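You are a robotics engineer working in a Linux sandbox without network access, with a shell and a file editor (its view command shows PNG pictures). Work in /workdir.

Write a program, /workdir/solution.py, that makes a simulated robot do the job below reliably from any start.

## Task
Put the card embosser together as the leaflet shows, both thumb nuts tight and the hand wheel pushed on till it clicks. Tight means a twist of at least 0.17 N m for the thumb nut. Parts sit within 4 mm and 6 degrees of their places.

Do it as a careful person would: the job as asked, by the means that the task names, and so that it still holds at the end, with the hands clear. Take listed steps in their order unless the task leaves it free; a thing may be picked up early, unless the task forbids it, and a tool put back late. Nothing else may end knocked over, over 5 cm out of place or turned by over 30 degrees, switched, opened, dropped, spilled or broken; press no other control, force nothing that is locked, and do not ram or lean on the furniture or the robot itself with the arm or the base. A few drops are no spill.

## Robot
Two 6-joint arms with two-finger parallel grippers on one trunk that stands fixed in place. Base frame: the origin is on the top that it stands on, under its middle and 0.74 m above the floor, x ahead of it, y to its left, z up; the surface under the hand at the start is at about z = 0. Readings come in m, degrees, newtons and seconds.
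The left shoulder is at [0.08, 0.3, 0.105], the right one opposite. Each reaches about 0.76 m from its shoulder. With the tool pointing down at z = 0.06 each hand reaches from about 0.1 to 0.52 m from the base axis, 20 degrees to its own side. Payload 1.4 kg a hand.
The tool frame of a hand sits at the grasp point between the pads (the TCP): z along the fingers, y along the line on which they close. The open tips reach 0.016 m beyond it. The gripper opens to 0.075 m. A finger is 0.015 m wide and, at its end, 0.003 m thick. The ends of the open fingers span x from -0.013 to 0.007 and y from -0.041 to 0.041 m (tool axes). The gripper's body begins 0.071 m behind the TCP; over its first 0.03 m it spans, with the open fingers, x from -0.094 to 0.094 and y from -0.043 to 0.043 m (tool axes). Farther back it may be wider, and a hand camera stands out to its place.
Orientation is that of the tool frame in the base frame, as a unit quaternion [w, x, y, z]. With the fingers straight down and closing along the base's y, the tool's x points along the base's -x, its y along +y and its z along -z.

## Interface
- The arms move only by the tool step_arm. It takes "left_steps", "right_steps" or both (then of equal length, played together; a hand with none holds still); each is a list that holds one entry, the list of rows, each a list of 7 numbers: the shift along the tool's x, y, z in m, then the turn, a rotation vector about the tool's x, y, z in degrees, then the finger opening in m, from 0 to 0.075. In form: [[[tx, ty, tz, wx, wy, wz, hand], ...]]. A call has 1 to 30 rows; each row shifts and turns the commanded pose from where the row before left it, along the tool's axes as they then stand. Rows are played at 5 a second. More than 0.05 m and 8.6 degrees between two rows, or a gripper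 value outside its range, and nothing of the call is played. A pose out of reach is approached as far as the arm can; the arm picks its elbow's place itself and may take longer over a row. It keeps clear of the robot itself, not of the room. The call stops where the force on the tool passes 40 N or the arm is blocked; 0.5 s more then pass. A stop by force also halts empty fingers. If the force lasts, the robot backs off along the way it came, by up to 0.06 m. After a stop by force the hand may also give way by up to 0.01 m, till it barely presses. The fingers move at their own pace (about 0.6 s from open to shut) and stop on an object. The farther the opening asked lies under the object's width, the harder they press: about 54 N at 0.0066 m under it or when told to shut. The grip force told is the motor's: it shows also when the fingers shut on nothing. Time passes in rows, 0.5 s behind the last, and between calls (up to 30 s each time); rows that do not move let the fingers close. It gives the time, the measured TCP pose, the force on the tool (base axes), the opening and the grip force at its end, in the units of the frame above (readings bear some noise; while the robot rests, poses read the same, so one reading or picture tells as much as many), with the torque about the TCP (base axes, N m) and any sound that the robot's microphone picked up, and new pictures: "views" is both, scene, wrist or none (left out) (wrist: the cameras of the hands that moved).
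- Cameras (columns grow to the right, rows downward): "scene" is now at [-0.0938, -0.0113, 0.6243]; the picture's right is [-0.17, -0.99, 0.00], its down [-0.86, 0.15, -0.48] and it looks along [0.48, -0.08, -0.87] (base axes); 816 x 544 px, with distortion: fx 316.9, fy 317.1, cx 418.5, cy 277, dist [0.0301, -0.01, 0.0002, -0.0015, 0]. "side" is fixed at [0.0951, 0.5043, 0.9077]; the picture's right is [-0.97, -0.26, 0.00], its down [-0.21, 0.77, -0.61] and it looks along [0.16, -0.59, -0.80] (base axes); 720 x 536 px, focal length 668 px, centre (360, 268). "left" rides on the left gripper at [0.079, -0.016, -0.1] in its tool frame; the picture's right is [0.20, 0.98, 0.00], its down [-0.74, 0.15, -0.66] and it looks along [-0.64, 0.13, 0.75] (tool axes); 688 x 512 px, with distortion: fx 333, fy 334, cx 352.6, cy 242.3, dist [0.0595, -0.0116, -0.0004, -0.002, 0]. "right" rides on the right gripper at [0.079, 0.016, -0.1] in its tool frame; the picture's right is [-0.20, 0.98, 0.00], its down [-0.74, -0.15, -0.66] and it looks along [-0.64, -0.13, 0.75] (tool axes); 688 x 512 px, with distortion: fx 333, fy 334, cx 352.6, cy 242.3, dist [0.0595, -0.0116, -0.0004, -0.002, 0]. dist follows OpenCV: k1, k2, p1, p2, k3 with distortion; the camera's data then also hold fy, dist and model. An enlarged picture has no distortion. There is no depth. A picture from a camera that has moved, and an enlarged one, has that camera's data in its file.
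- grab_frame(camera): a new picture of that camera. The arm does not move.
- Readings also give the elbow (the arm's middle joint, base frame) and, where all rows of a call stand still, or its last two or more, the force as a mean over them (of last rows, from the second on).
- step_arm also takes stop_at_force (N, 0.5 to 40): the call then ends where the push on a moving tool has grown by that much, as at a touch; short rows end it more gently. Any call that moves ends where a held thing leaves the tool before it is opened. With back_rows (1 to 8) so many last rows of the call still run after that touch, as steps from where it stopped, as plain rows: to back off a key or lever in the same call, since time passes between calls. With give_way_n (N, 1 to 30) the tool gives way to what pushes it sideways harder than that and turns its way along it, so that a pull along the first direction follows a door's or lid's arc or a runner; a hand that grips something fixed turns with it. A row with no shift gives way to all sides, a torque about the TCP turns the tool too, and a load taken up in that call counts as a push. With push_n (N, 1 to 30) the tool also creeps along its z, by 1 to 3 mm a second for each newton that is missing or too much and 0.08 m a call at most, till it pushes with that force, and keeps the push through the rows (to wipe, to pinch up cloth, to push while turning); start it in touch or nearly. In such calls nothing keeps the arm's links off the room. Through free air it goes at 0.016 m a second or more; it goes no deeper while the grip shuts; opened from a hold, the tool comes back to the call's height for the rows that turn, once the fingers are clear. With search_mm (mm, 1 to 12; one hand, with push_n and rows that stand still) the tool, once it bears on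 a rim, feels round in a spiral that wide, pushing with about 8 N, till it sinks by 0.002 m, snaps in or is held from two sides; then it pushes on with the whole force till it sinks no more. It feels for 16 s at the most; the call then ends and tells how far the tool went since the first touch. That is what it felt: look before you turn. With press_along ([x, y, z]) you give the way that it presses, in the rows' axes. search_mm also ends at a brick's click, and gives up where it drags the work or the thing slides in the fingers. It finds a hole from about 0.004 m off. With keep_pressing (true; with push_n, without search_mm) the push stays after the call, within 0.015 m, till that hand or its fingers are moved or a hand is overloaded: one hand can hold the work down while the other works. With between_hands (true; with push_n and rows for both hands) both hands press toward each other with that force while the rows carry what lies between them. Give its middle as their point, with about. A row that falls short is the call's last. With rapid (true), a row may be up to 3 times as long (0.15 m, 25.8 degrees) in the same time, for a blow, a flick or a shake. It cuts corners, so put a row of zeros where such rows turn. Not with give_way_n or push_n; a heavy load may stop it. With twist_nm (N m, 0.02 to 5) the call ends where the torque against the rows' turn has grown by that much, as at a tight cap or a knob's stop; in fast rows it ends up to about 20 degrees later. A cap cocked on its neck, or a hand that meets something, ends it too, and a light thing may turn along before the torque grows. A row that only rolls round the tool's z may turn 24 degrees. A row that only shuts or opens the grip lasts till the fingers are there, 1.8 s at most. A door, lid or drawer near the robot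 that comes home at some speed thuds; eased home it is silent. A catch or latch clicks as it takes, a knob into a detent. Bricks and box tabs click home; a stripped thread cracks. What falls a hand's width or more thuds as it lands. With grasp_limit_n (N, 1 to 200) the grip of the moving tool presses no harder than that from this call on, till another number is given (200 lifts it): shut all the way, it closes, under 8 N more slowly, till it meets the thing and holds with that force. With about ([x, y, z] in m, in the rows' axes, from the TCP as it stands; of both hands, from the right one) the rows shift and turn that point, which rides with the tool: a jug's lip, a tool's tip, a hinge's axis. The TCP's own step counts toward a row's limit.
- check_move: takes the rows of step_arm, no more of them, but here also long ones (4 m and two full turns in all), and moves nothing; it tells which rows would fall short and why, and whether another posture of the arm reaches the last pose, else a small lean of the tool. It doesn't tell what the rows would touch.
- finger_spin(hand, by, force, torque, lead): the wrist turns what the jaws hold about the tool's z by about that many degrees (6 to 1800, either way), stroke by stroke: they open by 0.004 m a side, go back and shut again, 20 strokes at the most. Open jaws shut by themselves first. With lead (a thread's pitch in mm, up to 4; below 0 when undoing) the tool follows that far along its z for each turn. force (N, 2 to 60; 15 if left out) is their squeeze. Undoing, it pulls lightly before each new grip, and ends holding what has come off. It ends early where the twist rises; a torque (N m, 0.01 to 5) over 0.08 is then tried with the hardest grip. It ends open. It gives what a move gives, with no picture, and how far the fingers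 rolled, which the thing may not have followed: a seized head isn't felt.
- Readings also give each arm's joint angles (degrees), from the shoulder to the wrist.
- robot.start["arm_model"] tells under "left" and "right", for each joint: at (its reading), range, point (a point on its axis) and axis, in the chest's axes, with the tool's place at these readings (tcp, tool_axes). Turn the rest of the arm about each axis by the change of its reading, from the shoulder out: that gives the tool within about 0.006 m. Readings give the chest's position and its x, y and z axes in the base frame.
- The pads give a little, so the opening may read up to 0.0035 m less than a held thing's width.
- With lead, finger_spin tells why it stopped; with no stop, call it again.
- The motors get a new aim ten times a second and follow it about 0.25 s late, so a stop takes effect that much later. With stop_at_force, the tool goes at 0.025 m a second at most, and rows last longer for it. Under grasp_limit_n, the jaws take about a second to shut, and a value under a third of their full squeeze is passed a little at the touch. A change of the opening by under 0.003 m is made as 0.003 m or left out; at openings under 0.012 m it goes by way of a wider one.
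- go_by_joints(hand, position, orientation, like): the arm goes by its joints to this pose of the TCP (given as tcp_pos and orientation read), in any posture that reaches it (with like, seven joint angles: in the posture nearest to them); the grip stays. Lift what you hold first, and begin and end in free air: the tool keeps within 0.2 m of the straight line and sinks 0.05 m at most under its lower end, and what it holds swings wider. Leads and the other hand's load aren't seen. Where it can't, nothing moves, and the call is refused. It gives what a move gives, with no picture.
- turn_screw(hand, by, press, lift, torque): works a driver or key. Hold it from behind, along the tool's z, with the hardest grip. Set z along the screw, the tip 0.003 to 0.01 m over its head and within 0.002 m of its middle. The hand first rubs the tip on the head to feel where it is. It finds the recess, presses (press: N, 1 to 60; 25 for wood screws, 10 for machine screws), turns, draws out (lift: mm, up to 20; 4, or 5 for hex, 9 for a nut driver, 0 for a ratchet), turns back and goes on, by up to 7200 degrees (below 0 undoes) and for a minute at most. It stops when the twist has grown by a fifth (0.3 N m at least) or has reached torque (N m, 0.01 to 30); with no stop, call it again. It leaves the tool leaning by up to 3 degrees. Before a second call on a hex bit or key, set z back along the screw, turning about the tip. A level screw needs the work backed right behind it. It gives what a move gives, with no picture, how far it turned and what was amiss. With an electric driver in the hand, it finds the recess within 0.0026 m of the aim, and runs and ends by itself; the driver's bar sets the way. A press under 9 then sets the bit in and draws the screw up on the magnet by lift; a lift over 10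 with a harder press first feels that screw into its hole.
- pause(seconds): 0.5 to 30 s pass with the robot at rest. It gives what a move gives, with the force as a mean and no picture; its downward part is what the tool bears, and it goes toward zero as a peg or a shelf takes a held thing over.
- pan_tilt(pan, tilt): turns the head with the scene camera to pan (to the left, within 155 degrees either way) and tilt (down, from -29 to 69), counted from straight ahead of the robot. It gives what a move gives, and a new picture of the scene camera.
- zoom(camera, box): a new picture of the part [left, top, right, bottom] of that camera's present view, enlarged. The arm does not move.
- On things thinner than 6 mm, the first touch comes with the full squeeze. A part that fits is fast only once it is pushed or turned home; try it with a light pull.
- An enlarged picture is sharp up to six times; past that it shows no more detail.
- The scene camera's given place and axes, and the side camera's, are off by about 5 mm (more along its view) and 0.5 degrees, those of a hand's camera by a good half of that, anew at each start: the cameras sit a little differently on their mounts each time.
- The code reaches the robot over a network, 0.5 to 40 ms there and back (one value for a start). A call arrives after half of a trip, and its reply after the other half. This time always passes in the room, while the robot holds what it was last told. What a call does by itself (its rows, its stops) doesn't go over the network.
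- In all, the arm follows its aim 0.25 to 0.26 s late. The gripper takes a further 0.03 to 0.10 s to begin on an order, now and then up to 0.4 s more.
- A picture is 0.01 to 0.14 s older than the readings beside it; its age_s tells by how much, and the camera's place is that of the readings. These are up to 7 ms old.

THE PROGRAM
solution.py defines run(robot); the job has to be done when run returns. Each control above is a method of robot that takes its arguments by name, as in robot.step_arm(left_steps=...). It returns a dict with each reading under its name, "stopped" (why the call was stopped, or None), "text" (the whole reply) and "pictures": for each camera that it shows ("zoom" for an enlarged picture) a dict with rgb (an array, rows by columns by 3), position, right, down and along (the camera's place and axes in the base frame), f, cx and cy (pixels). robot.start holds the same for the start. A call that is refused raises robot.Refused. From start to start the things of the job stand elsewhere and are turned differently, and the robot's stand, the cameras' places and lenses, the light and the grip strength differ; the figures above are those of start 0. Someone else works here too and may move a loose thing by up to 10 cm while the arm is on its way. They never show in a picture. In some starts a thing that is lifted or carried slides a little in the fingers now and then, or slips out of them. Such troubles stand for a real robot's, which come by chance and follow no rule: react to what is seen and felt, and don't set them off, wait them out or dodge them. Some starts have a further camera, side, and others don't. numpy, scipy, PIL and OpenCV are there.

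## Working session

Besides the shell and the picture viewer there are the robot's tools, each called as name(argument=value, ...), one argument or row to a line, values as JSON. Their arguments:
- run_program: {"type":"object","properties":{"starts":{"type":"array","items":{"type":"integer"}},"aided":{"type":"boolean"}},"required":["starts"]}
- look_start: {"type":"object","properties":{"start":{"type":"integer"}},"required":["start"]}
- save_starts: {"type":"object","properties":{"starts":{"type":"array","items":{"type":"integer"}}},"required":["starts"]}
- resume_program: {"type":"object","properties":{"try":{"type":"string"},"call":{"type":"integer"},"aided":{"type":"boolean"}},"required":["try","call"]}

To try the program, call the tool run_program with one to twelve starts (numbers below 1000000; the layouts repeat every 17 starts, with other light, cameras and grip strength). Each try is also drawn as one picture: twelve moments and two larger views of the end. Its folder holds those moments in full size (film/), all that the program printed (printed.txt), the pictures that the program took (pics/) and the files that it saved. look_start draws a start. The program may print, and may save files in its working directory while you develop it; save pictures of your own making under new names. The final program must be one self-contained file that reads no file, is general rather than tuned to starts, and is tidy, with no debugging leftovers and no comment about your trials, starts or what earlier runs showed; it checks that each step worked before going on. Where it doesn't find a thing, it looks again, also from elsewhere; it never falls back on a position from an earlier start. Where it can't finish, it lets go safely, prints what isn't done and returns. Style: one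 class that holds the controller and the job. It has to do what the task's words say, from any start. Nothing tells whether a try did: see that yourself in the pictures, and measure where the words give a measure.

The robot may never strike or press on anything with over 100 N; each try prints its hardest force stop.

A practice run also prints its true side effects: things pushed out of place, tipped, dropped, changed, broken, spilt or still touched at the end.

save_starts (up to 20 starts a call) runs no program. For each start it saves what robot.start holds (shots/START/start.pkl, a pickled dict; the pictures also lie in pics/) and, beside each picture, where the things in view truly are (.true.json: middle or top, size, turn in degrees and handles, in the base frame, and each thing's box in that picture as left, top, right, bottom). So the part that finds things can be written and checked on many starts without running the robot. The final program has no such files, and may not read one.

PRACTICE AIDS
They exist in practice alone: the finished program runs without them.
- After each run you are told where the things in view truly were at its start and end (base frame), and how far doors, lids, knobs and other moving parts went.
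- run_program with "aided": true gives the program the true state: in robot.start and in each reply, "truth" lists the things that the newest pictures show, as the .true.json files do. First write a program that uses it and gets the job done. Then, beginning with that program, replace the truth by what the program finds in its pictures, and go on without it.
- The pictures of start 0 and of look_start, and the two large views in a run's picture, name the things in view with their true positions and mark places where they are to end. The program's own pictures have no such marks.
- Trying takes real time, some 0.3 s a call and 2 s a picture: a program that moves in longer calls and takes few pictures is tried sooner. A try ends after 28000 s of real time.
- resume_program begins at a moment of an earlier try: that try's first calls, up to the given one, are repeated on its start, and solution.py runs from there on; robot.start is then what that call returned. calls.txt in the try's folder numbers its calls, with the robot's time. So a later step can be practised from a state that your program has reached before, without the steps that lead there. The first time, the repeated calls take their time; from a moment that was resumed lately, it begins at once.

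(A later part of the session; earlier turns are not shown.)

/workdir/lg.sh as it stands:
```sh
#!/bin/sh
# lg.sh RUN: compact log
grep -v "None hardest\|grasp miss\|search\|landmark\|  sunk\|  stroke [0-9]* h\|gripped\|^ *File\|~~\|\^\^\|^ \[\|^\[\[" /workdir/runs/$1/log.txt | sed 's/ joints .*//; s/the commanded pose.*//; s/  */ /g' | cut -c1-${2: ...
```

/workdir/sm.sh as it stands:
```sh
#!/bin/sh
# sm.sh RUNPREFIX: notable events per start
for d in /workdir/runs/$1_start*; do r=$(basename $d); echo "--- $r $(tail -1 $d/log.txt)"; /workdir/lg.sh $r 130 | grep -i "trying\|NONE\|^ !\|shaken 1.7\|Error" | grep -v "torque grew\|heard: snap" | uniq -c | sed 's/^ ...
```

run_program(
  starts=[31,45,50,43,53,55,58,61,62,63,64,65],
)

```text
start 31: the program ran to its end; ended at 2014 s after 775 calls; force stops 0; side effects: none; picture: runs/044_start31/film.png
truly, at the start (base frame, m): rubber roller middle [0.37, -0.283, 0.022], turned -179.0 degrees; fluted roller middle [0.433, -0.291, 0.022], turned -179.0 degrees; bearing block middle [0.245, -0.303, 0.016], turned -89.0 degrees; pressure block middle [0.198, -0.304, 0.015], turned -89.0 degrees; bearing block middle [0.246, -0.348, 0.016], turned -89.0 degrees; pressure block middle [0.199, -0.349, 0.015], turned -89.0 degrees; bridge plate middle [0.302, -0.249, 0.018], turned -89.0 degrees; feed table middle [0.211, -0.222, 0.03], turned -89.0 degrees; thumb nut middle [0.249, -0.394, 0.013], turned -89.0 degrees; thumb nut middle [0.199, -0.395, 0.013], turned -89.0 degrees; hand wheel middle [0.305, -0.377, 0.032], turned 1.0 degrees; parts board middle [0.321, -0.289, 0.007], turned -89.0 degrees; leaflet middle [0.584, -0.22, 0.133], turned -90.0 degrees; tie ribbon middle [0.314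, 0.155, 0.001]; leaflet middle [0.584, 0.21, 0.133], turned -90.0 degrees; leaflet middle [0.584, 0.64, 0.133], turned -90.0 degrees
truly, at the end (base frame, m): rubber roller middle [0.33, -0.006, 0.046], turned 0.0 degrees; fluted roller middle [0.33, -0.017, 0.078], turned -180.0 degrees; bearing block middle [0.33, -0.075, 0.062], turned -90.0 degrees; pressure block middle [0.33, 0.045, 0.093], turned -90.0 degrees; bearing block middle [0.33, 0.045, 0.062], turned -90.0 degrees; pressure block middle [0.33, -0.075, 0.093], turned -90.0 degrees; bridge plate middle [0.33, -0.015, 0.106], turned -91.0 degrees; feed table middle [0.276, -0.015, 0.038], turned -90.0 degrees; thumb nut middle [0.313, -0.075, 0.117], turned 173.0 degrees; thumb nut middle [0.347, 0.045, 0.117], turned -111.0 degrees; hand wheel middle [0.33, 0.066, 0.046], turned -180.0 degrees; tie ribbon middle [0.314, 0.155, 0.001]; leaflet middle [0.584, 0.21, 0.133], turned -90.0 degrees; parts board middle [0.321, -0.289, 0.007], turned -89.0 degrees; leaflet middle [0.584, -0.22, 0.133], turned -90.0 degrees; leaflet middle [0.584, 0.64, 0.133], turned -90.0 degrees
== call 775 t 2014 real 1321 end unfitted []

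start 45: the program ran to its end; ended at 1675 s after 629 calls; force stops 0; side effects: none; picture: runs/044_start45/film.png
truly, at the start (base frame, m): rubber roller middle [0.383, -0.305, 0.022], turned 171.0 degrees; fluted roller middle [0.443, -0.325, 0.022], turned 171.0 degrees; bearing block middle [0.257, -0.301, 0.016], turned -99.0 degrees; pressure block middle [0.21, -0.294, 0.015], turned -99.0 degrees; bearing block middle [0.249, -0.346, 0.016], turned -99.0 degrees; pressure block middle [0.203, -0.338, 0.015], turned -99.0 degrees; bridge plate middle [0.322, -0.26, 0.018], turned -99.0 degrees; feed table middle [0.238, -0.215, 0.03], turned -99.0 degrees; thumb nut middle [0.244, -0.391, 0.013], turned -99.0 degrees; thumb nut middle [0.194, -0.383, 0.013], turned -99.0 degrees; hand wheel middle [0.301, -0.386, 0.032], turned -9.0 degrees; parts board middle [0.333, -0.302, 0.007], turned -99.0 degrees; tie ribbon middle [0.364, 0.105, 0.001]; leaflet middle [0.634, -0.27, 0.133], turned -90.0 degrees; leaflet middle [0.634, 0.16, 0.133], turned -90.0 degrees; leaflet middle [0.634, 0.59, 0.133], turned -90.0 degrees
truly, at the end (base frame, m): rubber roller middle [0.38, -0.056, 0.046], turned 0.0 degrees; fluted roller middle [0.38, -0.063, 0.078], turned 180.0 degrees; bearing block middle [0.38, -0.125, 0.062], turned -90.0 degrees; pressure block middle [0.38, -0.125, 0.093], turned 91.0 degrees; bearing block middle [0.38, -0.005, 0.062], turned -90.0 degrees; pressure block middle [0.38, -0.005, 0.093], turned -90.0 degrees; bridge plate middle [0.38, -0.065, 0.106], turned -90.0 degrees; feed table middle [0.326, -0.065, 0.038], turned -90.0 degrees; thumb nut middle [0.363, -0.125, 0.117], turned -120.0 degrees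; thumb nut middle [0.397, -0.005, 0.117], turned -150.0 degrees; hand wheel middle [0.38, 0.016, 0.046], turned -180.0 degrees; tie ribbon middle [0.364, 0.105, 0.001]; parts board middle [0.333, -0.302, 0.007], turned -99.0 degrees; leaflet middle [0.634, -0.27, 0.133], turned -90.0 degrees; leaflet middle [0.634, 0.59, 0.133], turned -90.0 degrees; leaflet middle [0.634, 0.16, 0.133], turned -90.0 degrees
== call 629 t 1675 real 1045 end unfitted []

start 50: the program ran to its end; ended at 516 s after 252 calls; force stops 0; side effects: none; picture: runs/044_start50/film.png
truly, at the start (base frame, m): rubber roller middle [0.413, -0.316, 0.022], turned -179.0 degrees; fluted roller middle [0.476, -0.325, 0.022], turned -179.0 degrees; bearing block middle [0.288, -0.335, 0.016], turned -89.0 degrees; pressure block middle [0.241, -0.336, 0.015], turned -89.0 degrees; bearing block middle [0.289, -0.38, 0.016], turned -89.0 degrees; pressure block middle [0.242, -0.381, 0.015], turned -89.0 degrees; bridge plate middle [0.345, -0.282, 0.018], turned -89.0 degrees; feed table middle [0.255, -0.254, 0.03], turned -89.0 degrees; thumb nut middle [0.291, -0.426, 0.013], turned -89.0 degrees; thumb nut middle [0.241, -0.427, 0.013], turned -89.0 degrees; hand wheel middle [0.347, -0.41, 0.032], turned 1.0 degrees; parts board middle [0.364, -0.322, 0.007], turned -89.0 degrees; tie ribbon middle [0.364, 0.105, 0.001]; leaflet middle [0.634, -0.27, 0.133], turned -90.0 degrees; leaflet middle [0.634, 0.16, 0.133], turned -90.0 degrees; leaflet middle [0.634, 0.59, 0.133], turned -90.0 degrees
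truly, at the end (base frame, m): rubber roller middle [0.38, -0.056, 0.046], turned 0.0 degrees; fluted roller middle [0.476, -0.325, 0.022], turned -179.0 degrees; bearing block middle [0.31, -0.327, 0.016], turned -82.0 degrees; pressure block middle [0.241, -0.336, 0.015], turned -89.0 degrees; bearing block middle [0.38, -0.125, 0.062], turned -90.0 degrees; pressure block middle [0.242, -0.381, 0.015], turned -89.0 degrees; bridge plate middle [0.345, -0.282, 0.018], turned -89.0 degrees; feed table middle [0.326, -0.065, 0.038], turned -90.0 degrees; thumb nut middle [0.291, -0.426, 0.013], turned -89.0 degrees; thumb nut middle [0.241, -0.427, 0.013], turned -89.0 degrees; hand wheel middle [0.347, -0.41, 0.032], turned 1.0 degrees; parts board middle [0.364, -0.322, 0.007], turned -89.0 degrees; leaflet middle [0.634, -0.27, 0.133], turned -90.0 degrees; tie ribbon middle [0.364, 0.105, 0.001]; leaflet middle [0.634, 0.59, 0.133], turned -90.0 degrees; leaflet middle [0.634, 0.16, 0.133], turned -90.0 degrees
EXC RuntimeError("the bearing block can't be fitted")
== call 252 t 515 real 482 end unfitted ['bearing block', 'fluted roller']

start 43: the program ran to its end; ended at 1762 s after 661 calls; force stops 0; side effects: none; picture: runs/044_start43/film.png
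truly, at the start (base frame, m): rubber roller middle [0.404, -0.273, 0.022], turned -180.0 degrees; fluted roller middle [0.467, -0.283, 0.022], turned -180.0 degrees; bearing block middle [0.279, -0.291, 0.016], turned -90.0 degrees; pressure block middle [0.232, -0.291, 0.015], turned -90.0 degrees; bearing block middle [0.279, -0.336, 0.016], turned -90.0 degrees; pressure block middle [0.232, -0.336, 0.015], turned -90.0 degrees; bridge plate middle [0.337, -0.239, 0.018], turned -90.0 degrees; feed table middle [0.246, -0.209, 0.03], turned -90.0 degrees; thumb nut middle [0.282, -0.382, 0.013], turned -90.0 degrees; thumb nut middle [0.232, -0.382, 0.013], turned -90.0 degrees; hand wheel middle [0.338, -0.367, 0.032], turned 0.0 degrees; parts board middle [0.355, -0.279, 0.007], turned -90.0 degrees; tie ribbon middle [0.364, 0.105, 0.001]; leaflet middle [0.634, -0.27, 0.133], turned -90.0 degrees; leaflet middle [0.634, 0.16, 0.133], turned -90.0 degrees; leaflet middle [0.634, 0.59, 0.133], turned -90.0 degrees
truly, at the end (base frame, m): rubber roller middle [0.38, -0.056, 0.046], turned -180.0 degrees; fluted roller middle [0.38, -0.063, 0.078], turned 180.0 degrees; bearing block middle [0.38, -0.005, 0.062], turned -90.0 degrees; pressure block middle [0.38, -0.005, 0.093], turned -90.0 degrees; bearing block middle [0.38, -0.125, 0.062], turned -90.0 degrees; pressure block middle [0.38, -0.125, 0.093], turned -90.0 degrees; bridge plate middle [0.381, -0.065, 0.106], turned -90.0 degrees; feed table middle [0.326, -0.065, 0.038], turned -90.0 degrees; thumb nut middle [0.397, -0.005, 0.117], turned -92.0 degrees; thumb nut middle [0.363, -0.125, 0.117], turned -107.0 degrees; hand wheel middle [0.38, 0.016, 0.046], turned -180.0 degrees; tie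 ribbon middle [0.364, 0.105, 0.001]; parts board middle [0.354, -0.279, 0.007], turned -90.0 degrees; leaflet middle [0.634, -0.27, 0.133], turned -90.0 degrees; leaflet middle [0.634, 0.59, 0.133], turned -90.0 degrees; leaflet middle [0.634, 0.16, 0.133], turned -90.0 degrees
== call 661 t 1762 real 1123 end unfitted []

start 53: the program ran to its end; ended at 1722 s after 565 calls; force stops 0; side effects: none; picture: runs/044_start53/film.png
truly, at the start (base frame, m): rubber roller middle [0.351, -0.272, 0.022], turned -173.0 degrees; fluted roller middle [0.415, -0.273, 0.022], turned -173.0 degrees; bearing block middle [0.229, -0.305, 0.016], turned -83.0 degrees; pressure block middle [0.182, -0.311, 0.015], turned -83.0 degrees; bearing block middle [0.235, -0.349, 0.016], turned -83.0 degrees; pressure block middle [0.188, -0.355, 0.015], turned -83.0 degrees; bridge plate middle [0.28, -0.246, 0.018], turned -83.0 degrees; feed table middle [0.187, -0.228, 0.03], turned -83.0 degrees; thumb nut middle [0.243, -0.395, 0.013], turned -83.0 degrees; thumb nut middle [0.193, -0.401, 0.013], turned -83.0 degrees; hand wheel middle [0.296, -0.373, 0.032], turned 7.0 degrees; parts board middle [0.303, -0.283, 0.007], turned -83.0 degrees; leaflet middle [0.584, -0.22, 0.133], turned -90.0 degrees; tie ribbon middle [0.314, 0.155, 0.001]; leaflet middle [0.584, 0.21, 0.133], turned -90.0 degrees; leaflet middle [0.584, 0.64, 0.133], turned -90.0 degrees
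truly, at the end (base frame, m): rubber roller middle [0.33, -0.006, 0.046], turned 0.0 degrees; fluted roller middle [0.33, -0.014, 0.078], turned 180.0 degrees; bearing block middle [0.33, 0.045, 0.062], turned -90.0 degrees; pressure block middle [0.33, 0.045, 0.093], turned 90.0 degrees; bearing block middle [0.33, -0.075, 0.062], turned -90.0 degrees; pressure block middle [0.33, -0.075, 0.093], turned -90.0 degrees; bridge plate middle [0.331, -0.015, 0.106], turned -90.0 degrees; feed table middle [0.276, -0.015, 0.038], turned -90.0 degrees; thumb nut middle [0.313, -0.075, 0.117], turned 154.0 degrees; thumb nut middle [0.193, -0.401, 0.013], turned -83.0 degrees; hand wheel middle [0.296, -0.369, 0.032], turned 21.0 degrees; parts board middle [0.303, -0.283, 0.007], turned -83.0 degrees; tie ribbon middle [0.314, 0.155, 0.001]; leaflet middle [0.584, 0.21, 0.133], turned -90.0 degrees; leaflet middle [0.584, 0.64, 0.133], turned -90.0 degrees; leaflet middle [0.584, -0.22, 0.133], turned -90.0 degrees
EXC RuntimeError("the thumb nut can't be fitted")
== call 565 t 1722 real 1327 end unfitted ['thumb nut', 'hand wheel']

start 55: the program ran to its end; ended at 1721 s after 637 calls; force stops 0; side effects: none; picture: runs/044_start55/film.png
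truly, at the start (base frame, m): rubber roller middle [0.392, -0.296, 0.022], turned -168.0 degrees; fluted roller middle [0.455, -0.293, 0.022], turned -168.0 degrees; bearing block middle [0.273, -0.339, 0.016], turned -78.0 degrees; pressure block middle [0.227, -0.348, 0.015], turned -78.0 degrees; bearing block middle [0.282, -0.383, 0.016], turned -78.0 degrees; pressure block middle [0.236, -0.392, 0.015], turned -78.0 degrees; bridge plate middle [0.319, -0.276, 0.018], turned -78.0 degrees; feed table middle [0.224, -0.265, 0.03], turned -78.0 degrees; thumb nut middle [0.293, -0.427, 0.013], turned -78.0 degrees; thumb nut middle [0.244, -0.438, 0.013], turned -78.0 degrees; hand wheel middle [0.345, -0.401, 0.032], turned 12.0 degrees; parts board middle [0.344, -0.311, 0.007], turned -78.0 degrees; tie ribbon middle [0.364, 0.105, 0.001]; leaflet middle [0.634, -0.27, 0.133], turned -90.0 degrees; leaflet middle [0.634, 0.16, 0.133], turned -90.0 degrees; leaflet middle [0.634, 0.59, 0.133], turned -90.0 degrees
truly, at the end (base frame, m): rubber roller middle [0.38, -0.056, 0.046], turned 0.0 degrees; fluted roller middle [0.38, -0.067, 0.078], turned -180.0 degrees; bearing block middle [0.38, -0.005, 0.062], turned -90.0 degrees; pressure block middle [0.38, -0.005, 0.093], turned -90.0 degrees; bearing block middle [0.38, -0.125, 0.062], turned -90.0 degrees; pressure block middle [0.38, -0.125, 0.093], turned -90.0 degrees; bridge plate middle [0.381, -0.066, 0.106], turned -90.0 degrees; feed table middle [0.326, -0.065, 0.038], turned -90.0 degrees; thumb nut middle [0.363, -0.125, 0.117], turned -111.0 degrees; thumb nut middle [0.397, -0.005, 0.117], turned -13.0 degrees; hand wheel middle [0.38, 0.016, 0.046], turned -180.0 degrees; tie ribbon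 middle [0.364, 0.105, 0.001]; parts board middle [0.344, -0.311, 0.007], turned -78.0 degrees; leaflet middle [0.634, -0.27, 0.133], turned -90.0 degrees; leaflet middle [0.634, 0.59, 0.133], turned -90.0 degrees; leaflet middle [0.634, 0.16, 0.133], turned -90.0 degrees
== call 637 t 1722 real 1102 end unfitted []

start 58: the program ran to its end; ended at 1700 s after 633 calls; force stops 0; side effects: none; picture: runs/044_start58/film.png
truly, at the start (base frame, m): rubber roller middle [0.406, -0.272, 0.022], turned -170.0 degrees; fluted roller middle [0.469, -0.271, 0.022], turned -170.0 degrees; bearing block middle [0.285, -0.31, 0.016], turned -80.0 degrees; pressure block middle [0.239, -0.318, 0.015], turned -80.0 degrees; bearing block middle [0.293, -0.355, 0.016], turned -80.0 degrees; pressure block middle [0.247, -0.363, 0.015], turned -80.0 degrees; bridge plate middle [0.333, -0.249, 0.018], turned -80.0 degrees; feed table middle [0.24, -0.235, 0.03], turned -80.0 degrees; thumb nut middle [0.303, -0.4, 0.013], turned -80.0 degrees; thumb nut middle [0.253, -0.408, 0.013], turned -80.0 degrees; hand wheel middle [0.355, -0.375, 0.032], turned 10.0 degrees; parts board middle [0.358, -0.285, 0.007], turned -80.0 degrees; tie ribbon middle [0.364, 0.105, 0.001]; leaflet middle [0.634, -0.27, 0.133], turned -90.0 degrees; leaflet middle [0.634, 0.16, 0.133], turned -90.0 degrees; leaflet middle [0.634, 0.59, 0.133], turned -90.0 degrees
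truly, at the end (base frame, m): rubber roller middle [0.38, -0.056, 0.046], turned 0.0 degrees; fluted roller middle [0.38, -0.063, 0.078], turned -180.0 degrees; bearing block middle [0.38, -0.005, 0.062], turned -90.0 degrees; pressure block middle [0.38, -0.005, 0.093], turned -90.0 degrees; bearing block middle [0.38, -0.125, 0.062], turned -90.0 degrees; pressure block middle [0.38, -0.125, 0.093], turned -90.0 degrees; bridge plate middle [0.38, -0.065, 0.106], turned -90.0 degrees; feed table middle [0.326, -0.065, 0.038], turned -90.0 degrees; thumb nut middle [0.397, -0.005, 0.117], turned -94.0 degrees; thumb nut middle [0.363, -0.125, 0.117], turned -119.0 degrees; hand wheel middle [0.38, 0.016, 0.046], turned -180.0 degrees; tie ribbon middle [0.364, 0.105, 0.001]; parts board middle [0.358, -0.286, 0.007], turned -80.0 degrees; leaflet middle [0.634, -0.27, 0.133], turned -90.0 degrees; leaflet middle [0.634, 0.59, 0.133], turned -90.0 degrees; leaflet middle [0.634, 0.16, 0.133], turned -90.0 degrees
== call 633 t 1700 real 1058 end unfitted []

start 61: the program ran to its end; ended at 1782 s after 683 calls; force stops 0; side effects: none; picture: runs/044_start61/film.png
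truly, at the start (base frame, m): rubber roller middle [0.399, -0.281, 0.022], turned -167.0 degrees; fluted roller middle [0.462, -0.277, 0.022], turned -167.0 degrees; bearing block middle [0.281, -0.327, 0.016], turned -77.0 degrees; pressure block middle [0.235, -0.338, 0.015], turned -77.0 degrees; bearing block middle [0.291, -0.371, 0.016], turned -77.0 degrees; pressure block middle [0.245, -0.382, 0.015], turned -77.0 degrees; bridge plate middle [0.325, -0.263, 0.018], turned -77.0 degrees; feed table middle [0.231, -0.255, 0.03], turned -77.0 degrees; thumb nut middle [0.304, -0.415, 0.013], turned -77.0 degrees; thumb nut middle [0.255, -0.427, 0.013], turned -77.0 degrees; hand wheel middle [0.355, -0.387, 0.032], turned 13.0 degrees; parts board middle [0.352, -0.298, 0.007], turned -77.0 degrees; tie ribbon middle [0.364, 0.105, 0.001]; leaflet middle [0.634, -0.27, 0.133], turned -90.0 degrees; leaflet middle [0.634, 0.16, 0.133], turned -90.0 degrees; leaflet middle [0.634, 0.59, 0.133], turned -90.0 degrees
truly, at the end (base frame, m): rubber roller middle [0.38, -0.056, 0.046], turned 180.0 degrees; fluted roller middle [0.38, -0.067, 0.078], turned -180.0 degrees; bearing block middle [0.38, -0.125, 0.062], turned -90.0 degrees; pressure block middle [0.38, -0.005, 0.093], turned -90.0 degrees; bearing block middle [0.38, -0.005, 0.062], turned -90.0 degrees; pressure block middle [0.38, -0.125, 0.093], turned -90.0 degrees; bridge plate middle [0.38, -0.064, 0.106], turned -90.0 degrees; feed table middle [0.326, -0.065, 0.038], turned -90.0 degrees; thumb nut middle [0.363, -0.125, 0.117], turned -111.0 degrees; thumb nut middle [0.397, -0.005, 0.117], turned -60.0 degrees; hand wheel middle [0.38, 0.016, 0.046], turned 180.0 degrees; tie ribbon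 middle [0.364, 0.105, 0.001]; parts board middle [0.352, -0.298, 0.007], turned -77.0 degrees; leaflet middle [0.634, -0.27, 0.133], turned -90.0 degrees; leaflet middle [0.634, 0.59, 0.133], turned -90.0 degrees; leaflet middle [0.634, 0.16, 0.133], turned -90.0 degrees
== call 683 t 1782 real 1172 end unfitted []

start 62: the program ran to its end; ended at 1778 s after 672 calls; force stops 0; side effects: none; picture: runs/044_start62/film.png
truly, at the start (base frame, m): rubber roller middle [0.383, -0.305, 0.022], turned 171.0 degrees; fluted roller middle [0.443, -0.325, 0.022], turned 171.0 degrees; bearing block middle [0.257, -0.301, 0.016], turned -99.0 degrees; pressure block middle [0.21, -0.294, 0.015], turned -99.0 degrees; bearing block middle [0.249, -0.346, 0.016], turned -99.0 degrees; pressure block middle [0.203, -0.338, 0.015], turned -99.0 degrees; bridge plate middle [0.322, -0.26, 0.018], turned -99.0 degrees; feed table middle [0.238, -0.215, 0.03], turned -99.0 degrees; thumb nut middle [0.244, -0.391, 0.013], turned -99.0 degrees; thumb nut middle [0.194, -0.383, 0.013], turned -99.0 degrees; hand wheel middle [0.301, -0.386, 0.032], turned -9.0 degrees; parts board middle [0.333, -0.302, 0.007], turned -99.0 degrees; tie ribbon middle [0.364, 0.105, 0.001]; leaflet middle [0.634, -0.27, 0.133], turned -90.0 degrees; leaflet middle [0.634, 0.16, 0.133], turned -90.0 degrees; leaflet middle [0.634, 0.59, 0.133], turned -90.0 degrees
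truly, at the end (base frame, m): rubber roller middle [0.38, -0.056, 0.046], turned 0.0 degrees; fluted roller middle [0.38, -0.064, 0.078], turned 180.0 degrees; bearing block middle [0.38, -0.125, 0.062], turned -90.0 degrees; pressure block middle [0.38, -0.125, 0.093], turned 90.0 degrees; bearing block middle [0.38, -0.005, 0.062], turned -90.0 degrees; pressure block middle [0.38, -0.005, 0.093], turned -90.0 degrees; bridge plate middle [0.38, -0.065, 0.106], turned -91.0 degrees; feed table middle [0.326, -0.066, 0.038], turned -90.0 degrees; thumb nut middle [0.363, -0.125, 0.117], turned -118.0 degrees; thumb nut middle [0.397, -0.005, 0.117], turned -130.0 degrees; hand wheel middle [0.38, 0.016, 0.046], turned -180.0 degrees; tie ribbon middle [0.364, 0.105, 0.001]; parts board middle [0.333, -0.302, 0.007], turned -99.0 degrees; leaflet middle [0.634, -0.27, 0.133], turned -90.0 degrees; leaflet middle [0.634, 0.59, 0.133], turned -90.0 degrees; leaflet middle [0.634, 0.16, 0.133], turned -90.0 degrees
== call 672 t 1778 real 1107 end unfitted []

start 63: the program ran to its end; ended at 1736 s after 648 calls; force stops 0; side effects: none; picture: runs/044_start63/film.png
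truly, at the start (base frame, m): rubber roller middle [0.412, -0.283, 0.022], turned 178.0 degrees; fluted roller middle [0.475, -0.295, 0.022], turned 178.0 degrees; bearing block middle [0.287, -0.295, 0.016], turned -92.0 degrees; pressure block middle [0.24, -0.293, 0.015], turned -92.0 degrees; bearing block middle [0.285, -0.339, 0.016], turned -92.0 degrees; pressure block middle [0.238, -0.338, 0.015], turned -92.0 degrees; bridge plate middle [0.347, -0.245, 0.018], turned -92.0 degrees; feed table middle [0.258, -0.211, 0.03], turned -92.0 degrees; thumb nut middle [0.285, -0.386, 0.013], turned -92.0 degrees; thumb nut middle [0.235, -0.383, 0.013], turned -92.0 degrees; hand wheel middle [0.341, -0.373, 0.032], turned -2.0 degrees; parts board middle [0.363, -0.286, 0.007], turned -92.0 degrees; tie ribbon middle [0.364, 0.105, 0.001]; leaflet middle [0.634, -0.27, 0.133], turned -90.0 degrees; leaflet middle [0.634, 0.16, 0.133], turned -90.0 degrees; leaflet middle [0.634, 0.59, 0.133], turned -90.0 degrees
truly, at the end (base frame, m): rubber roller middle [0.38, -0.056, 0.046], turned 0.0 degrees; fluted roller middle [0.38, -0.064, 0.078], turned 180.0 degrees; bearing block middle [0.38, -0.125, 0.062], turned -90.0 degrees; pressure block middle [0.38, -0.126, 0.093], turned -90.0 degrees; bearing block middle [0.38, -0.005, 0.062], turned -90.0 degrees; pressure block middle [0.38, -0.005, 0.093], turned -90.0 degrees; bridge plate middle [0.379, -0.064, 0.106], turned -90.0 degrees; feed table middle [0.326, -0.065, 0.038], turned -90.0 degrees; thumb nut middle [0.397, -0.005, 0.117], turned -83.0 degrees; thumb nut middle [0.363, -0.125, 0.117], turned -117.0 degrees; hand wheel middle [0.38, 0.016, 0.046], turned -180.0 degrees; tie ribbon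 middle [0.364, 0.105, 0.001]; parts board middle [0.363, -0.285, 0.007], turned -92.0 degrees; leaflet middle [0.634, -0.27, 0.133], turned -90.0 degrees; leaflet middle [0.634, 0.59, 0.133], turned -90.0 degrees; leaflet middle [0.634, 0.16, 0.133], turned -90.0 degrees
== call 648 t 1736 real 1092 end unfitted []

start 64: the program ran to its end; ended at 1776 s after 673 calls; force stops 1, the hardest at 40 N; side effects: none; picture: runs/044_start64/film.png
truly, at the start (base frame, m): rubber roller middle [0.371, -0.221, 0.022], turned -179.0 degrees; fluted roller middle [0.434, -0.23, 0.022], turned -179.0 degrees; bearing block middle [0.246, -0.239, 0.016], turned -89.0 degrees; pressure block middle [0.199, -0.24, 0.015], turned -89.0 degrees; bearing block middle [0.247, -0.284, 0.016], turned -89.0 degrees; pressure block middle [0.2, -0.285, 0.015], turned -89.0 degrees; bridge plate middle [0.304, -0.187, 0.018], turned -89.0 degrees; feed table middle [0.213, -0.158, 0.03], turned -89.0 degrees; thumb nut middle [0.249, -0.33, 0.013], turned -89.0 degrees; thumb nut middle [0.199, -0.331, 0.013], turned -89.0 degrees; hand wheel middle [0.305, -0.315, 0.032], turned 1.0 degrees; parts board middle [0.322, -0.226, 0.007], turned -89.0 degrees; leaflet middle [0.584, -0.22, 0.133], turned -90.0 degrees; tie ribbon middle [0.314, 0.155, 0.001]; leaflet middle [0.584, 0.21, 0.133], turned -90.0 degrees; leaflet middle [0.584, 0.64, 0.133], turned -90.0 degrees
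truly, at the end (base frame, m): rubber roller middle [0.33, -0.006, 0.046], turned 0.0 degrees; fluted roller middle [0.33, -0.017, 0.078], turned -180.0 degrees; bearing block middle [0.33, -0.075, 0.062], turned -90.0 degrees; pressure block middle [0.33, -0.075, 0.093], turned -90.0 degrees; bearing block middle [0.33, 0.045, 0.062], turned -90.0 degrees; pressure block middle [0.33, 0.045, 0.093], turned -90.0 degrees; bridge plate middle [0.33, -0.015, 0.106], turned -90.0 degrees; feed table middle [0.276, -0.016, 0.038], turned -90.0 degrees; thumb nut middle [0.347, 0.045, 0.117], turned -128.0 degrees; thumb nut middle [0.313, -0.075, 0.117], turned -59.0 degrees; hand wheel middle [0.33, 0.066, 0.046], turned 180.0 degrees; tie ribbon middle [0.314, 0.155, 0.001]; parts board middle [0.322, -0.226, 0.007], turned -89.0 degrees; leaflet middle [0.584, 0.21, 0.133], turned -90.0 degrees; leaflet middle [0.584, 0.64, 0.133], turned -90.0 degrees; leaflet middle [0.584, -0.22, 0.133], turned -90.0 degrees
== call 673 t 1776 real 1128 end unfitted []

start 65: the program ran to its end; ended at 1503 s after 535 calls; force stops 9, the hardest at 40 N; side effects: none; picture: runs/044_start65/film.png
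truly, at the start (base frame, m): rubber roller middle [0.37, -0.283, 0.022], turned -179.0 degrees; fluted roller middle [0.433, -0.291, 0.022], turned -179.0 degrees; bearing block middle [0.245, -0.303, 0.016], turned -89.0 degrees; pressure block middle [0.198, -0.304, 0.015], turned -89.0 degrees; bearing block middle [0.246, -0.348, 0.016], turned -89.0 degrees; pressure block middle [0.199, -0.349, 0.015], turned -89.0 degrees; bridge plate middle [0.302, -0.249, 0.018], turned -89.0 degrees; feed table middle [0.211, -0.222, 0.03], turned -89.0 degrees; thumb nut middle [0.249, -0.394, 0.013], turned -89.0 degrees; thumb nut middle [0.199, -0.395, 0.013], turned -89.0 degrees; hand wheel middle [0.305, -0.377, 0.032], turned 1.0 degrees; parts board middle [0.321, -0.289, 0.007], turned -89.0 degrees; leaflet middle [0.584, -0.22, 0.133], turned -90.0 degrees; tie ribbon middle [0.314, 0.155, 0.001]; leaflet middle [0.584, 0.21, 0.133], turned -90.0 degrees; leaflet middle [0.584, 0.64, 0.133], turned -90.0 degrees
truly, at the end (base frame, m): rubber roller middle [0.33, -0.006, 0.046], turned 0.0 degrees; fluted roller middle [0.33, -0.013, 0.078], turned 180.0 degrees; bearing block middle [0.33, 0.045, 0.062], turned -90.0 degrees; pressure block middle [0.33, 0.045, 0.093], turned -90.0 degrees; bearing block middle [0.33, -0.075, 0.062], turned -90.0 degrees; pressure block middle [0.33, -0.075, 0.093], turned -90.0 degrees; bridge plate middle [0.331, -0.015, 0.106], turned -90.0 degrees; feed table middle [0.276, -0.015, 0.038], turned -90.0 degrees; thumb nut middle [0.313, -0.075, 0.117], turned 170.0 degrees; thumb nut middle [0.199, -0.395, 0.013], turned -89.0 degrees; hand wheel middle [0.305, -0.381, 0.032], turned 3.0 degrees; parts board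 middle [0.321, -0.289, 0.007], turned -89.0 degrees; tie ribbon middle [0.314, 0.155, 0.001]; leaflet middle [0.584, 0.21, 0.133], turned -90.0 degrees; leaflet middle [0.584, 0.64, 0.133], turned -90.0 degrees; leaflet middle [0.584, -0.22, 0.133], turned -90.0 degrees
EXC RuntimeError("the thumb nut can't be fitted")
== call 535 t 1503 real 1168 end unfitted ['thumb nut', 'hand wheel']
```

```bash
cd /workdir; ./sm.sh 044; ./lg.sh 044_start50 170 | tail -62 | head -30; echo; ./lg.sh 044_start53 170 | grep -A40 "final" | tail -42 | head -24; ./lg.sh 044_start65 170 | grep -A24 "final"
```

```text
--- 044_start31 == call 775 t 2014 real 1321 end
see 79 bearing block NONE;see 88 bearing block NONE;see 707 hand wheel NONE;

--- 044_start43 == call 661 t 1762 real 1123 end
see 294 thumb nut NONE;see 303 thumb nut NONE;see 309 thumb nut NONE;

--- 044_start45 == call 629 t 1675 real 1045 end
! 77 step_arm stopped in row 5 (right hand): the held thing left the tool; ;Trying again: the bearing block has left the fingers.;

--- 044_start50 == call 252 t 515 real 482 end
! 81 step_arm stopped in row 5 (right hand): the held thing left the tool; ;Trying again: the bearing block has left the fingers.;see 118 bearing block NONE;2 Trying again: the bearing block isn't to be found.;see 169 bearing block NONE;Trying again: the bearing block isn't to be found.;see 202 bearing block NONE;see 217 bearing block NONE;see 222 bearing block NONE;see 235 bearing block NONE;Trying again: the bearing block isn't to be found.;raise RuntimeError(f"the {part.kind} can't be fitted");RuntimeError: the bearing block can't be fitted;

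--- 044_start53 == call 565 t 1722 real 1327 end
see 102 bearing block NONE;4 Trying again: the fingers don't get to the thumb nut.;Trying again: the thumb nut is out of reach.;Trying again: the fingers don't get to the thumb nut.;Trying again: the thumb nut is out of reach.;Trying again: the fingers don't get to the thumb nut.;raise RuntimeError(f"the {part.kind} can't be fitted");RuntimeError: the thumb nut can't be fitted;

--- 044_start55 == call 637 t 1722 real 1102 end
! 85 step_arm stopped in row 3 (right hand): the held thing left the tool; ;Trying again: the bearing block has left the fingers.;see 124 bearing block NONE;

--- 044_start58 == call 633 t 1700 real 1058 end

--- 044_start61 == call 683 t 1782 real 1172 end
shaken 1.7 in 0.6;shaken 1.7 in -0.1;shaken 1.7 in 0.0;

--- 044_start62 == call 672 t 1778 real 1107 end
! 84 step_arm stopped in row 5 (right hand): the held thing left the tool; ;Trying again: the bearing block has left the fingers.;! 622 step_arm stopped in row 5 (right hand): the held thing left the tool; ;Trying again: the hand wheel has left the fingers.;

--- 044_start63 == call 648 t 1736 real 1092 end

--- 044_start64 == call 673 t 1776 real 1128 end
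! 253 step_arm stopped in row 6 (right hand): the held thing left the tool; ;Trying again: the bridge plate has left the fingers.;shaken 1.7 in -0.5;! 526 step_arm stopped in row 23 (right hand): the force on the tool passed its limit at 40 N (the readings are from after the st;Trying again: the arm has run into something.;

--- 044_start65 == call 535 t 1503 real 1168 end
see 22 feed table NONE;! 113 step_arm stopped in row 1 (right hand): the held thing left the tool; ;Trying again: the bearing block has left the fingers.;! 482 step_arm stopped in row 3 (right hand): the force on the tool passed its limit at 40 N (the readings are from after the sto;Trying again: the arm has run into something.;! 488 step_arm stopped in row 4 (right hand): the force on the tool passed its limit at 40 N (the readings are from after the sto;Trying again: the arm has run into something.;! 493 step_arm stopped in row 3 (right hand): the force on the tool passed its limit at 40 N (the readings are from after the sto;Trying again: the arm has run into something.;! 499 step_arm stopped in row 3 (right hand): the force on the tool passed its limit at 40 N (the readings are from after the sto;Trying again: the arm has run into something.;Trying again: the fingers don't get to the

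== call 45 t 106 real 188 rubber roller
 plan rubber roller ease 3.9 [-0. -2.6 7.2] [ 15.7 -15.7 89. ] [ 406. -333.7 18.4] [-0. 0. 0.1]
 votes 0.35
 votes 0.52
 votes 0.59
 line up 60 height 1.3 off [ 0.26 -0.18 0.1 ]
 seen in 6.0
 down 1.0 [-0.3, -0.3, -1.6]
 seen down 0.3
 placed 69 ('0.98 0.55', '[ 0.4 -2.5 -0.3] [ 1.4 -0. 0.1]')
 votes 0.89
== call 69 t 163 real 230 bearing block
 plan bearing block ease 3.6 [-1.9 0. 26.5] [ 0. -10. 0.] [ 279.7 -343. 1.9] [-0. 0. -0.9]
 ! 81 step_arm stopped in row 5 (right hand): the held thing left the tool; 
Trying again: the bearing block has left the fingers.
== call 81 t 189 real 244 bearing block
 moored [ 0.05 -0.03 0.08 0.02 0.06 0.01]
 plan bearing block ease 3.6 [-1.9 0. 26.5] [ 0. -10. 0.] [ 280.7 -387.5 3.4] [-0. 0. 0.3]
 line up 103 height 3.0 off [-0.88 -0.44 0.18]
 line up 105 height 2.5 off [-0.5 -0.34 0.07]
 line up 107 height 5.7 off [-0.06 -0.11 0.11]
 seen in 7.0
 down 3.0 [0.1, -0.4, 0.0]
 seen down 1.6
 placed 116 ('0.96 0.54', '[ 0.4 -0.6 0.3] [-1.7 0.7 -0.3]')
== call 116 t 262 real 290 bearing block
 plan bearing block ease 3.1 [-2.9 0. 26.3] [ 0. -15. 0.] [ 279.7 -342.7 2.5] [-0. 0. -1.]
 see 118 bearing block NONE
== call 118 t 265 real 293 bearing block
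Trying again: the bearing block isn't to be found.

 final 0.46655668221495805
== call 476 t 1230 real 855 thumb nut
 plan thumb nut ease -0.8 [ 3. 0. 20.8] [ 0. 15. 0.] [ 196.7 -404.8 3.5] [ 0. 0. -0.3]
 stage -0.8 ('[ 3. 0. 20.8] [ 0. 15. 0.]', '[193.3 -51.5 0.1] [ 0. 0. -60.5]')
Trying again: the fingers don't get to the thumb nut.
== call 488 t 1289 real 905 thumb nut
 plan thumb nut ease -0.4 [ 3. 0. 20.8] [ 0. 15. 0.] [ 196.2 -406.9 4.8] [-0.1 0.4 14.8]
 stage -0.4 ('[ 3. 0. 20.8] [ 0. 15. 0.]', '[193.3 -51.5 0.1] [ 0. 0. -60.5]')
Trying again: the fingers don't get to the thumb nut.
== call 501 t 1344 real 952 thumb nut
 plan thumb nut ease -0.7 [ 3. 0. 20.8] [ 0. 15. 0.] [ 197. -407.4 4.3] [-0.2 0.4 14.8]
 stage -0.7 ('[ 3. 0. 20.8] [ 0. 15. 0.]', '[193.3 -51.5 0.1] [ 0. 0. -60.5]')
Trying again: the fingers don't get to the thumb nut.
== call 514 t 1404 real 1005 thumb nut
 plan thumb nut ease -0.8 [ 3. 0. 20.8] [ 0. 15. 0.] [ 196.8 -407.4 4.4] [-0.1 0.3 14.8]
 stage -0.8 ('[ 3. 0. 20.8] [ 0. 15. 0.]', '[193.3 -51.5 0.1] [ 0. 0. -60.5]')
Trying again: the fingers don't get to the thumb nut.
== call 527 t 1465 real 1068 thumb nut
 plan thumb nut ease -0.6 [ 3. 0. 20.8] [ 0. 15. 0.] [ 197. -407.1 4.4] [-0.2 0.4 14.8]
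 stage -0.6 ('[ 3. 0. 20.8] [ 0. 15. 0.]', '[193.3 -51.5 0.1] [ 0. 0. -60.5]')
== call 530 t 1497 real 1115 thumb nut
 plan thumb nut ease -2.4 [ 2. 0. 21.] [ 0. 10. 0.] [ 196. -407.1 2.2] [-0.1 0.2 14.8]
 stage -2.4 ('[ 2. 0. 21.] [ 0. 10. 0.]', '[193.3 -51.5 0.1] [ 0. 0. -60.5]')
Trying again: the thumb nut is out of reach.
 final 0.3990159626960643
== call 478 t 1183 real 799 thumb nut
 plan thumb nut ease 1.4 [-5.8 0. 19.6] [ 0. -30. 0.] [ 201. -400.4 4.6] [-0. 0. -0.2]
 ! 482 step_arm stopped in row 3 (right hand): the force on the tool passed its limit at 40 N (the readings are from after the stop); 
Trying again: the arm has run into something.
== call 482 t 1194 real 806 thumb nut
 moored [ 0.1 0. 0.02 0.02 0. -0. ]
 plan thumb nut ease 0.5 [-5.8 0. 19.6] [ 0. -30. 0.] [ 200.5 -401.5 6.1] [ 0.3 0.5 -90.2]
 stage 0.5 ('[-5.8 0. 19.6] [ 0. -30. 0.]', '[191.5 -55.1 -0. ] [ 0. 0. 14.6]')
 ! 488 step_arm stopped in row 4 (right hand): the force on the tool passed its limit at 40 N (the readings are from after the stop); 
Trying again: the arm has run into something.
== call 488 t 1223 real 841 thumb nut
 moored [ 0.09 -0.01 -0.01 0.01 0.01 -0. ]
 plan thumb nut ease 0.2 [-5.8 0. 19.6] [ 0. -30. 0.] [ 200.2 -401.8 6.2] [ 0.3 0.6 -90.2]
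 stage 0.7 ('[ 3. 0. 20.8] [ 0. 15. 0.]', '[191.5 -55.1 -0. ] [ 0. 0. -60.4]')
 ! 493 step_arm stopped in row 3 (right hand): the force on the tool passed its limit at 40 N (the readings are from after the stop); 
Trying again: the arm has run into something.
== call 493 t 1251 real 875 thumb nut
 moored [ 0.02 -0. -0.01 0.1 -0.02 0. ]
 plan thumb nut ease 0.2 [-5.8 0. 19.6] [ 0. -30. 0.] [ 200.3 -401.8 5.9] [ 0.3 0.6 -90.2]
 stage 0.2 ('[-5.8 0. 19.6] [ 0. -30. 0.]', '[191.5 -55.1 -0. ] [ 0. 0. 14.6]')
 ! 499 step_arm stopped in row 3 (right hand): the force on the tool passed its limit at 40 N (the readings are from after the stop); 
Trying again: the arm has run into something.
== call 499 t 1279 real 909 thumb nut
 moored [ 0.1 0. -0. -0.01 0. 0. ]
```

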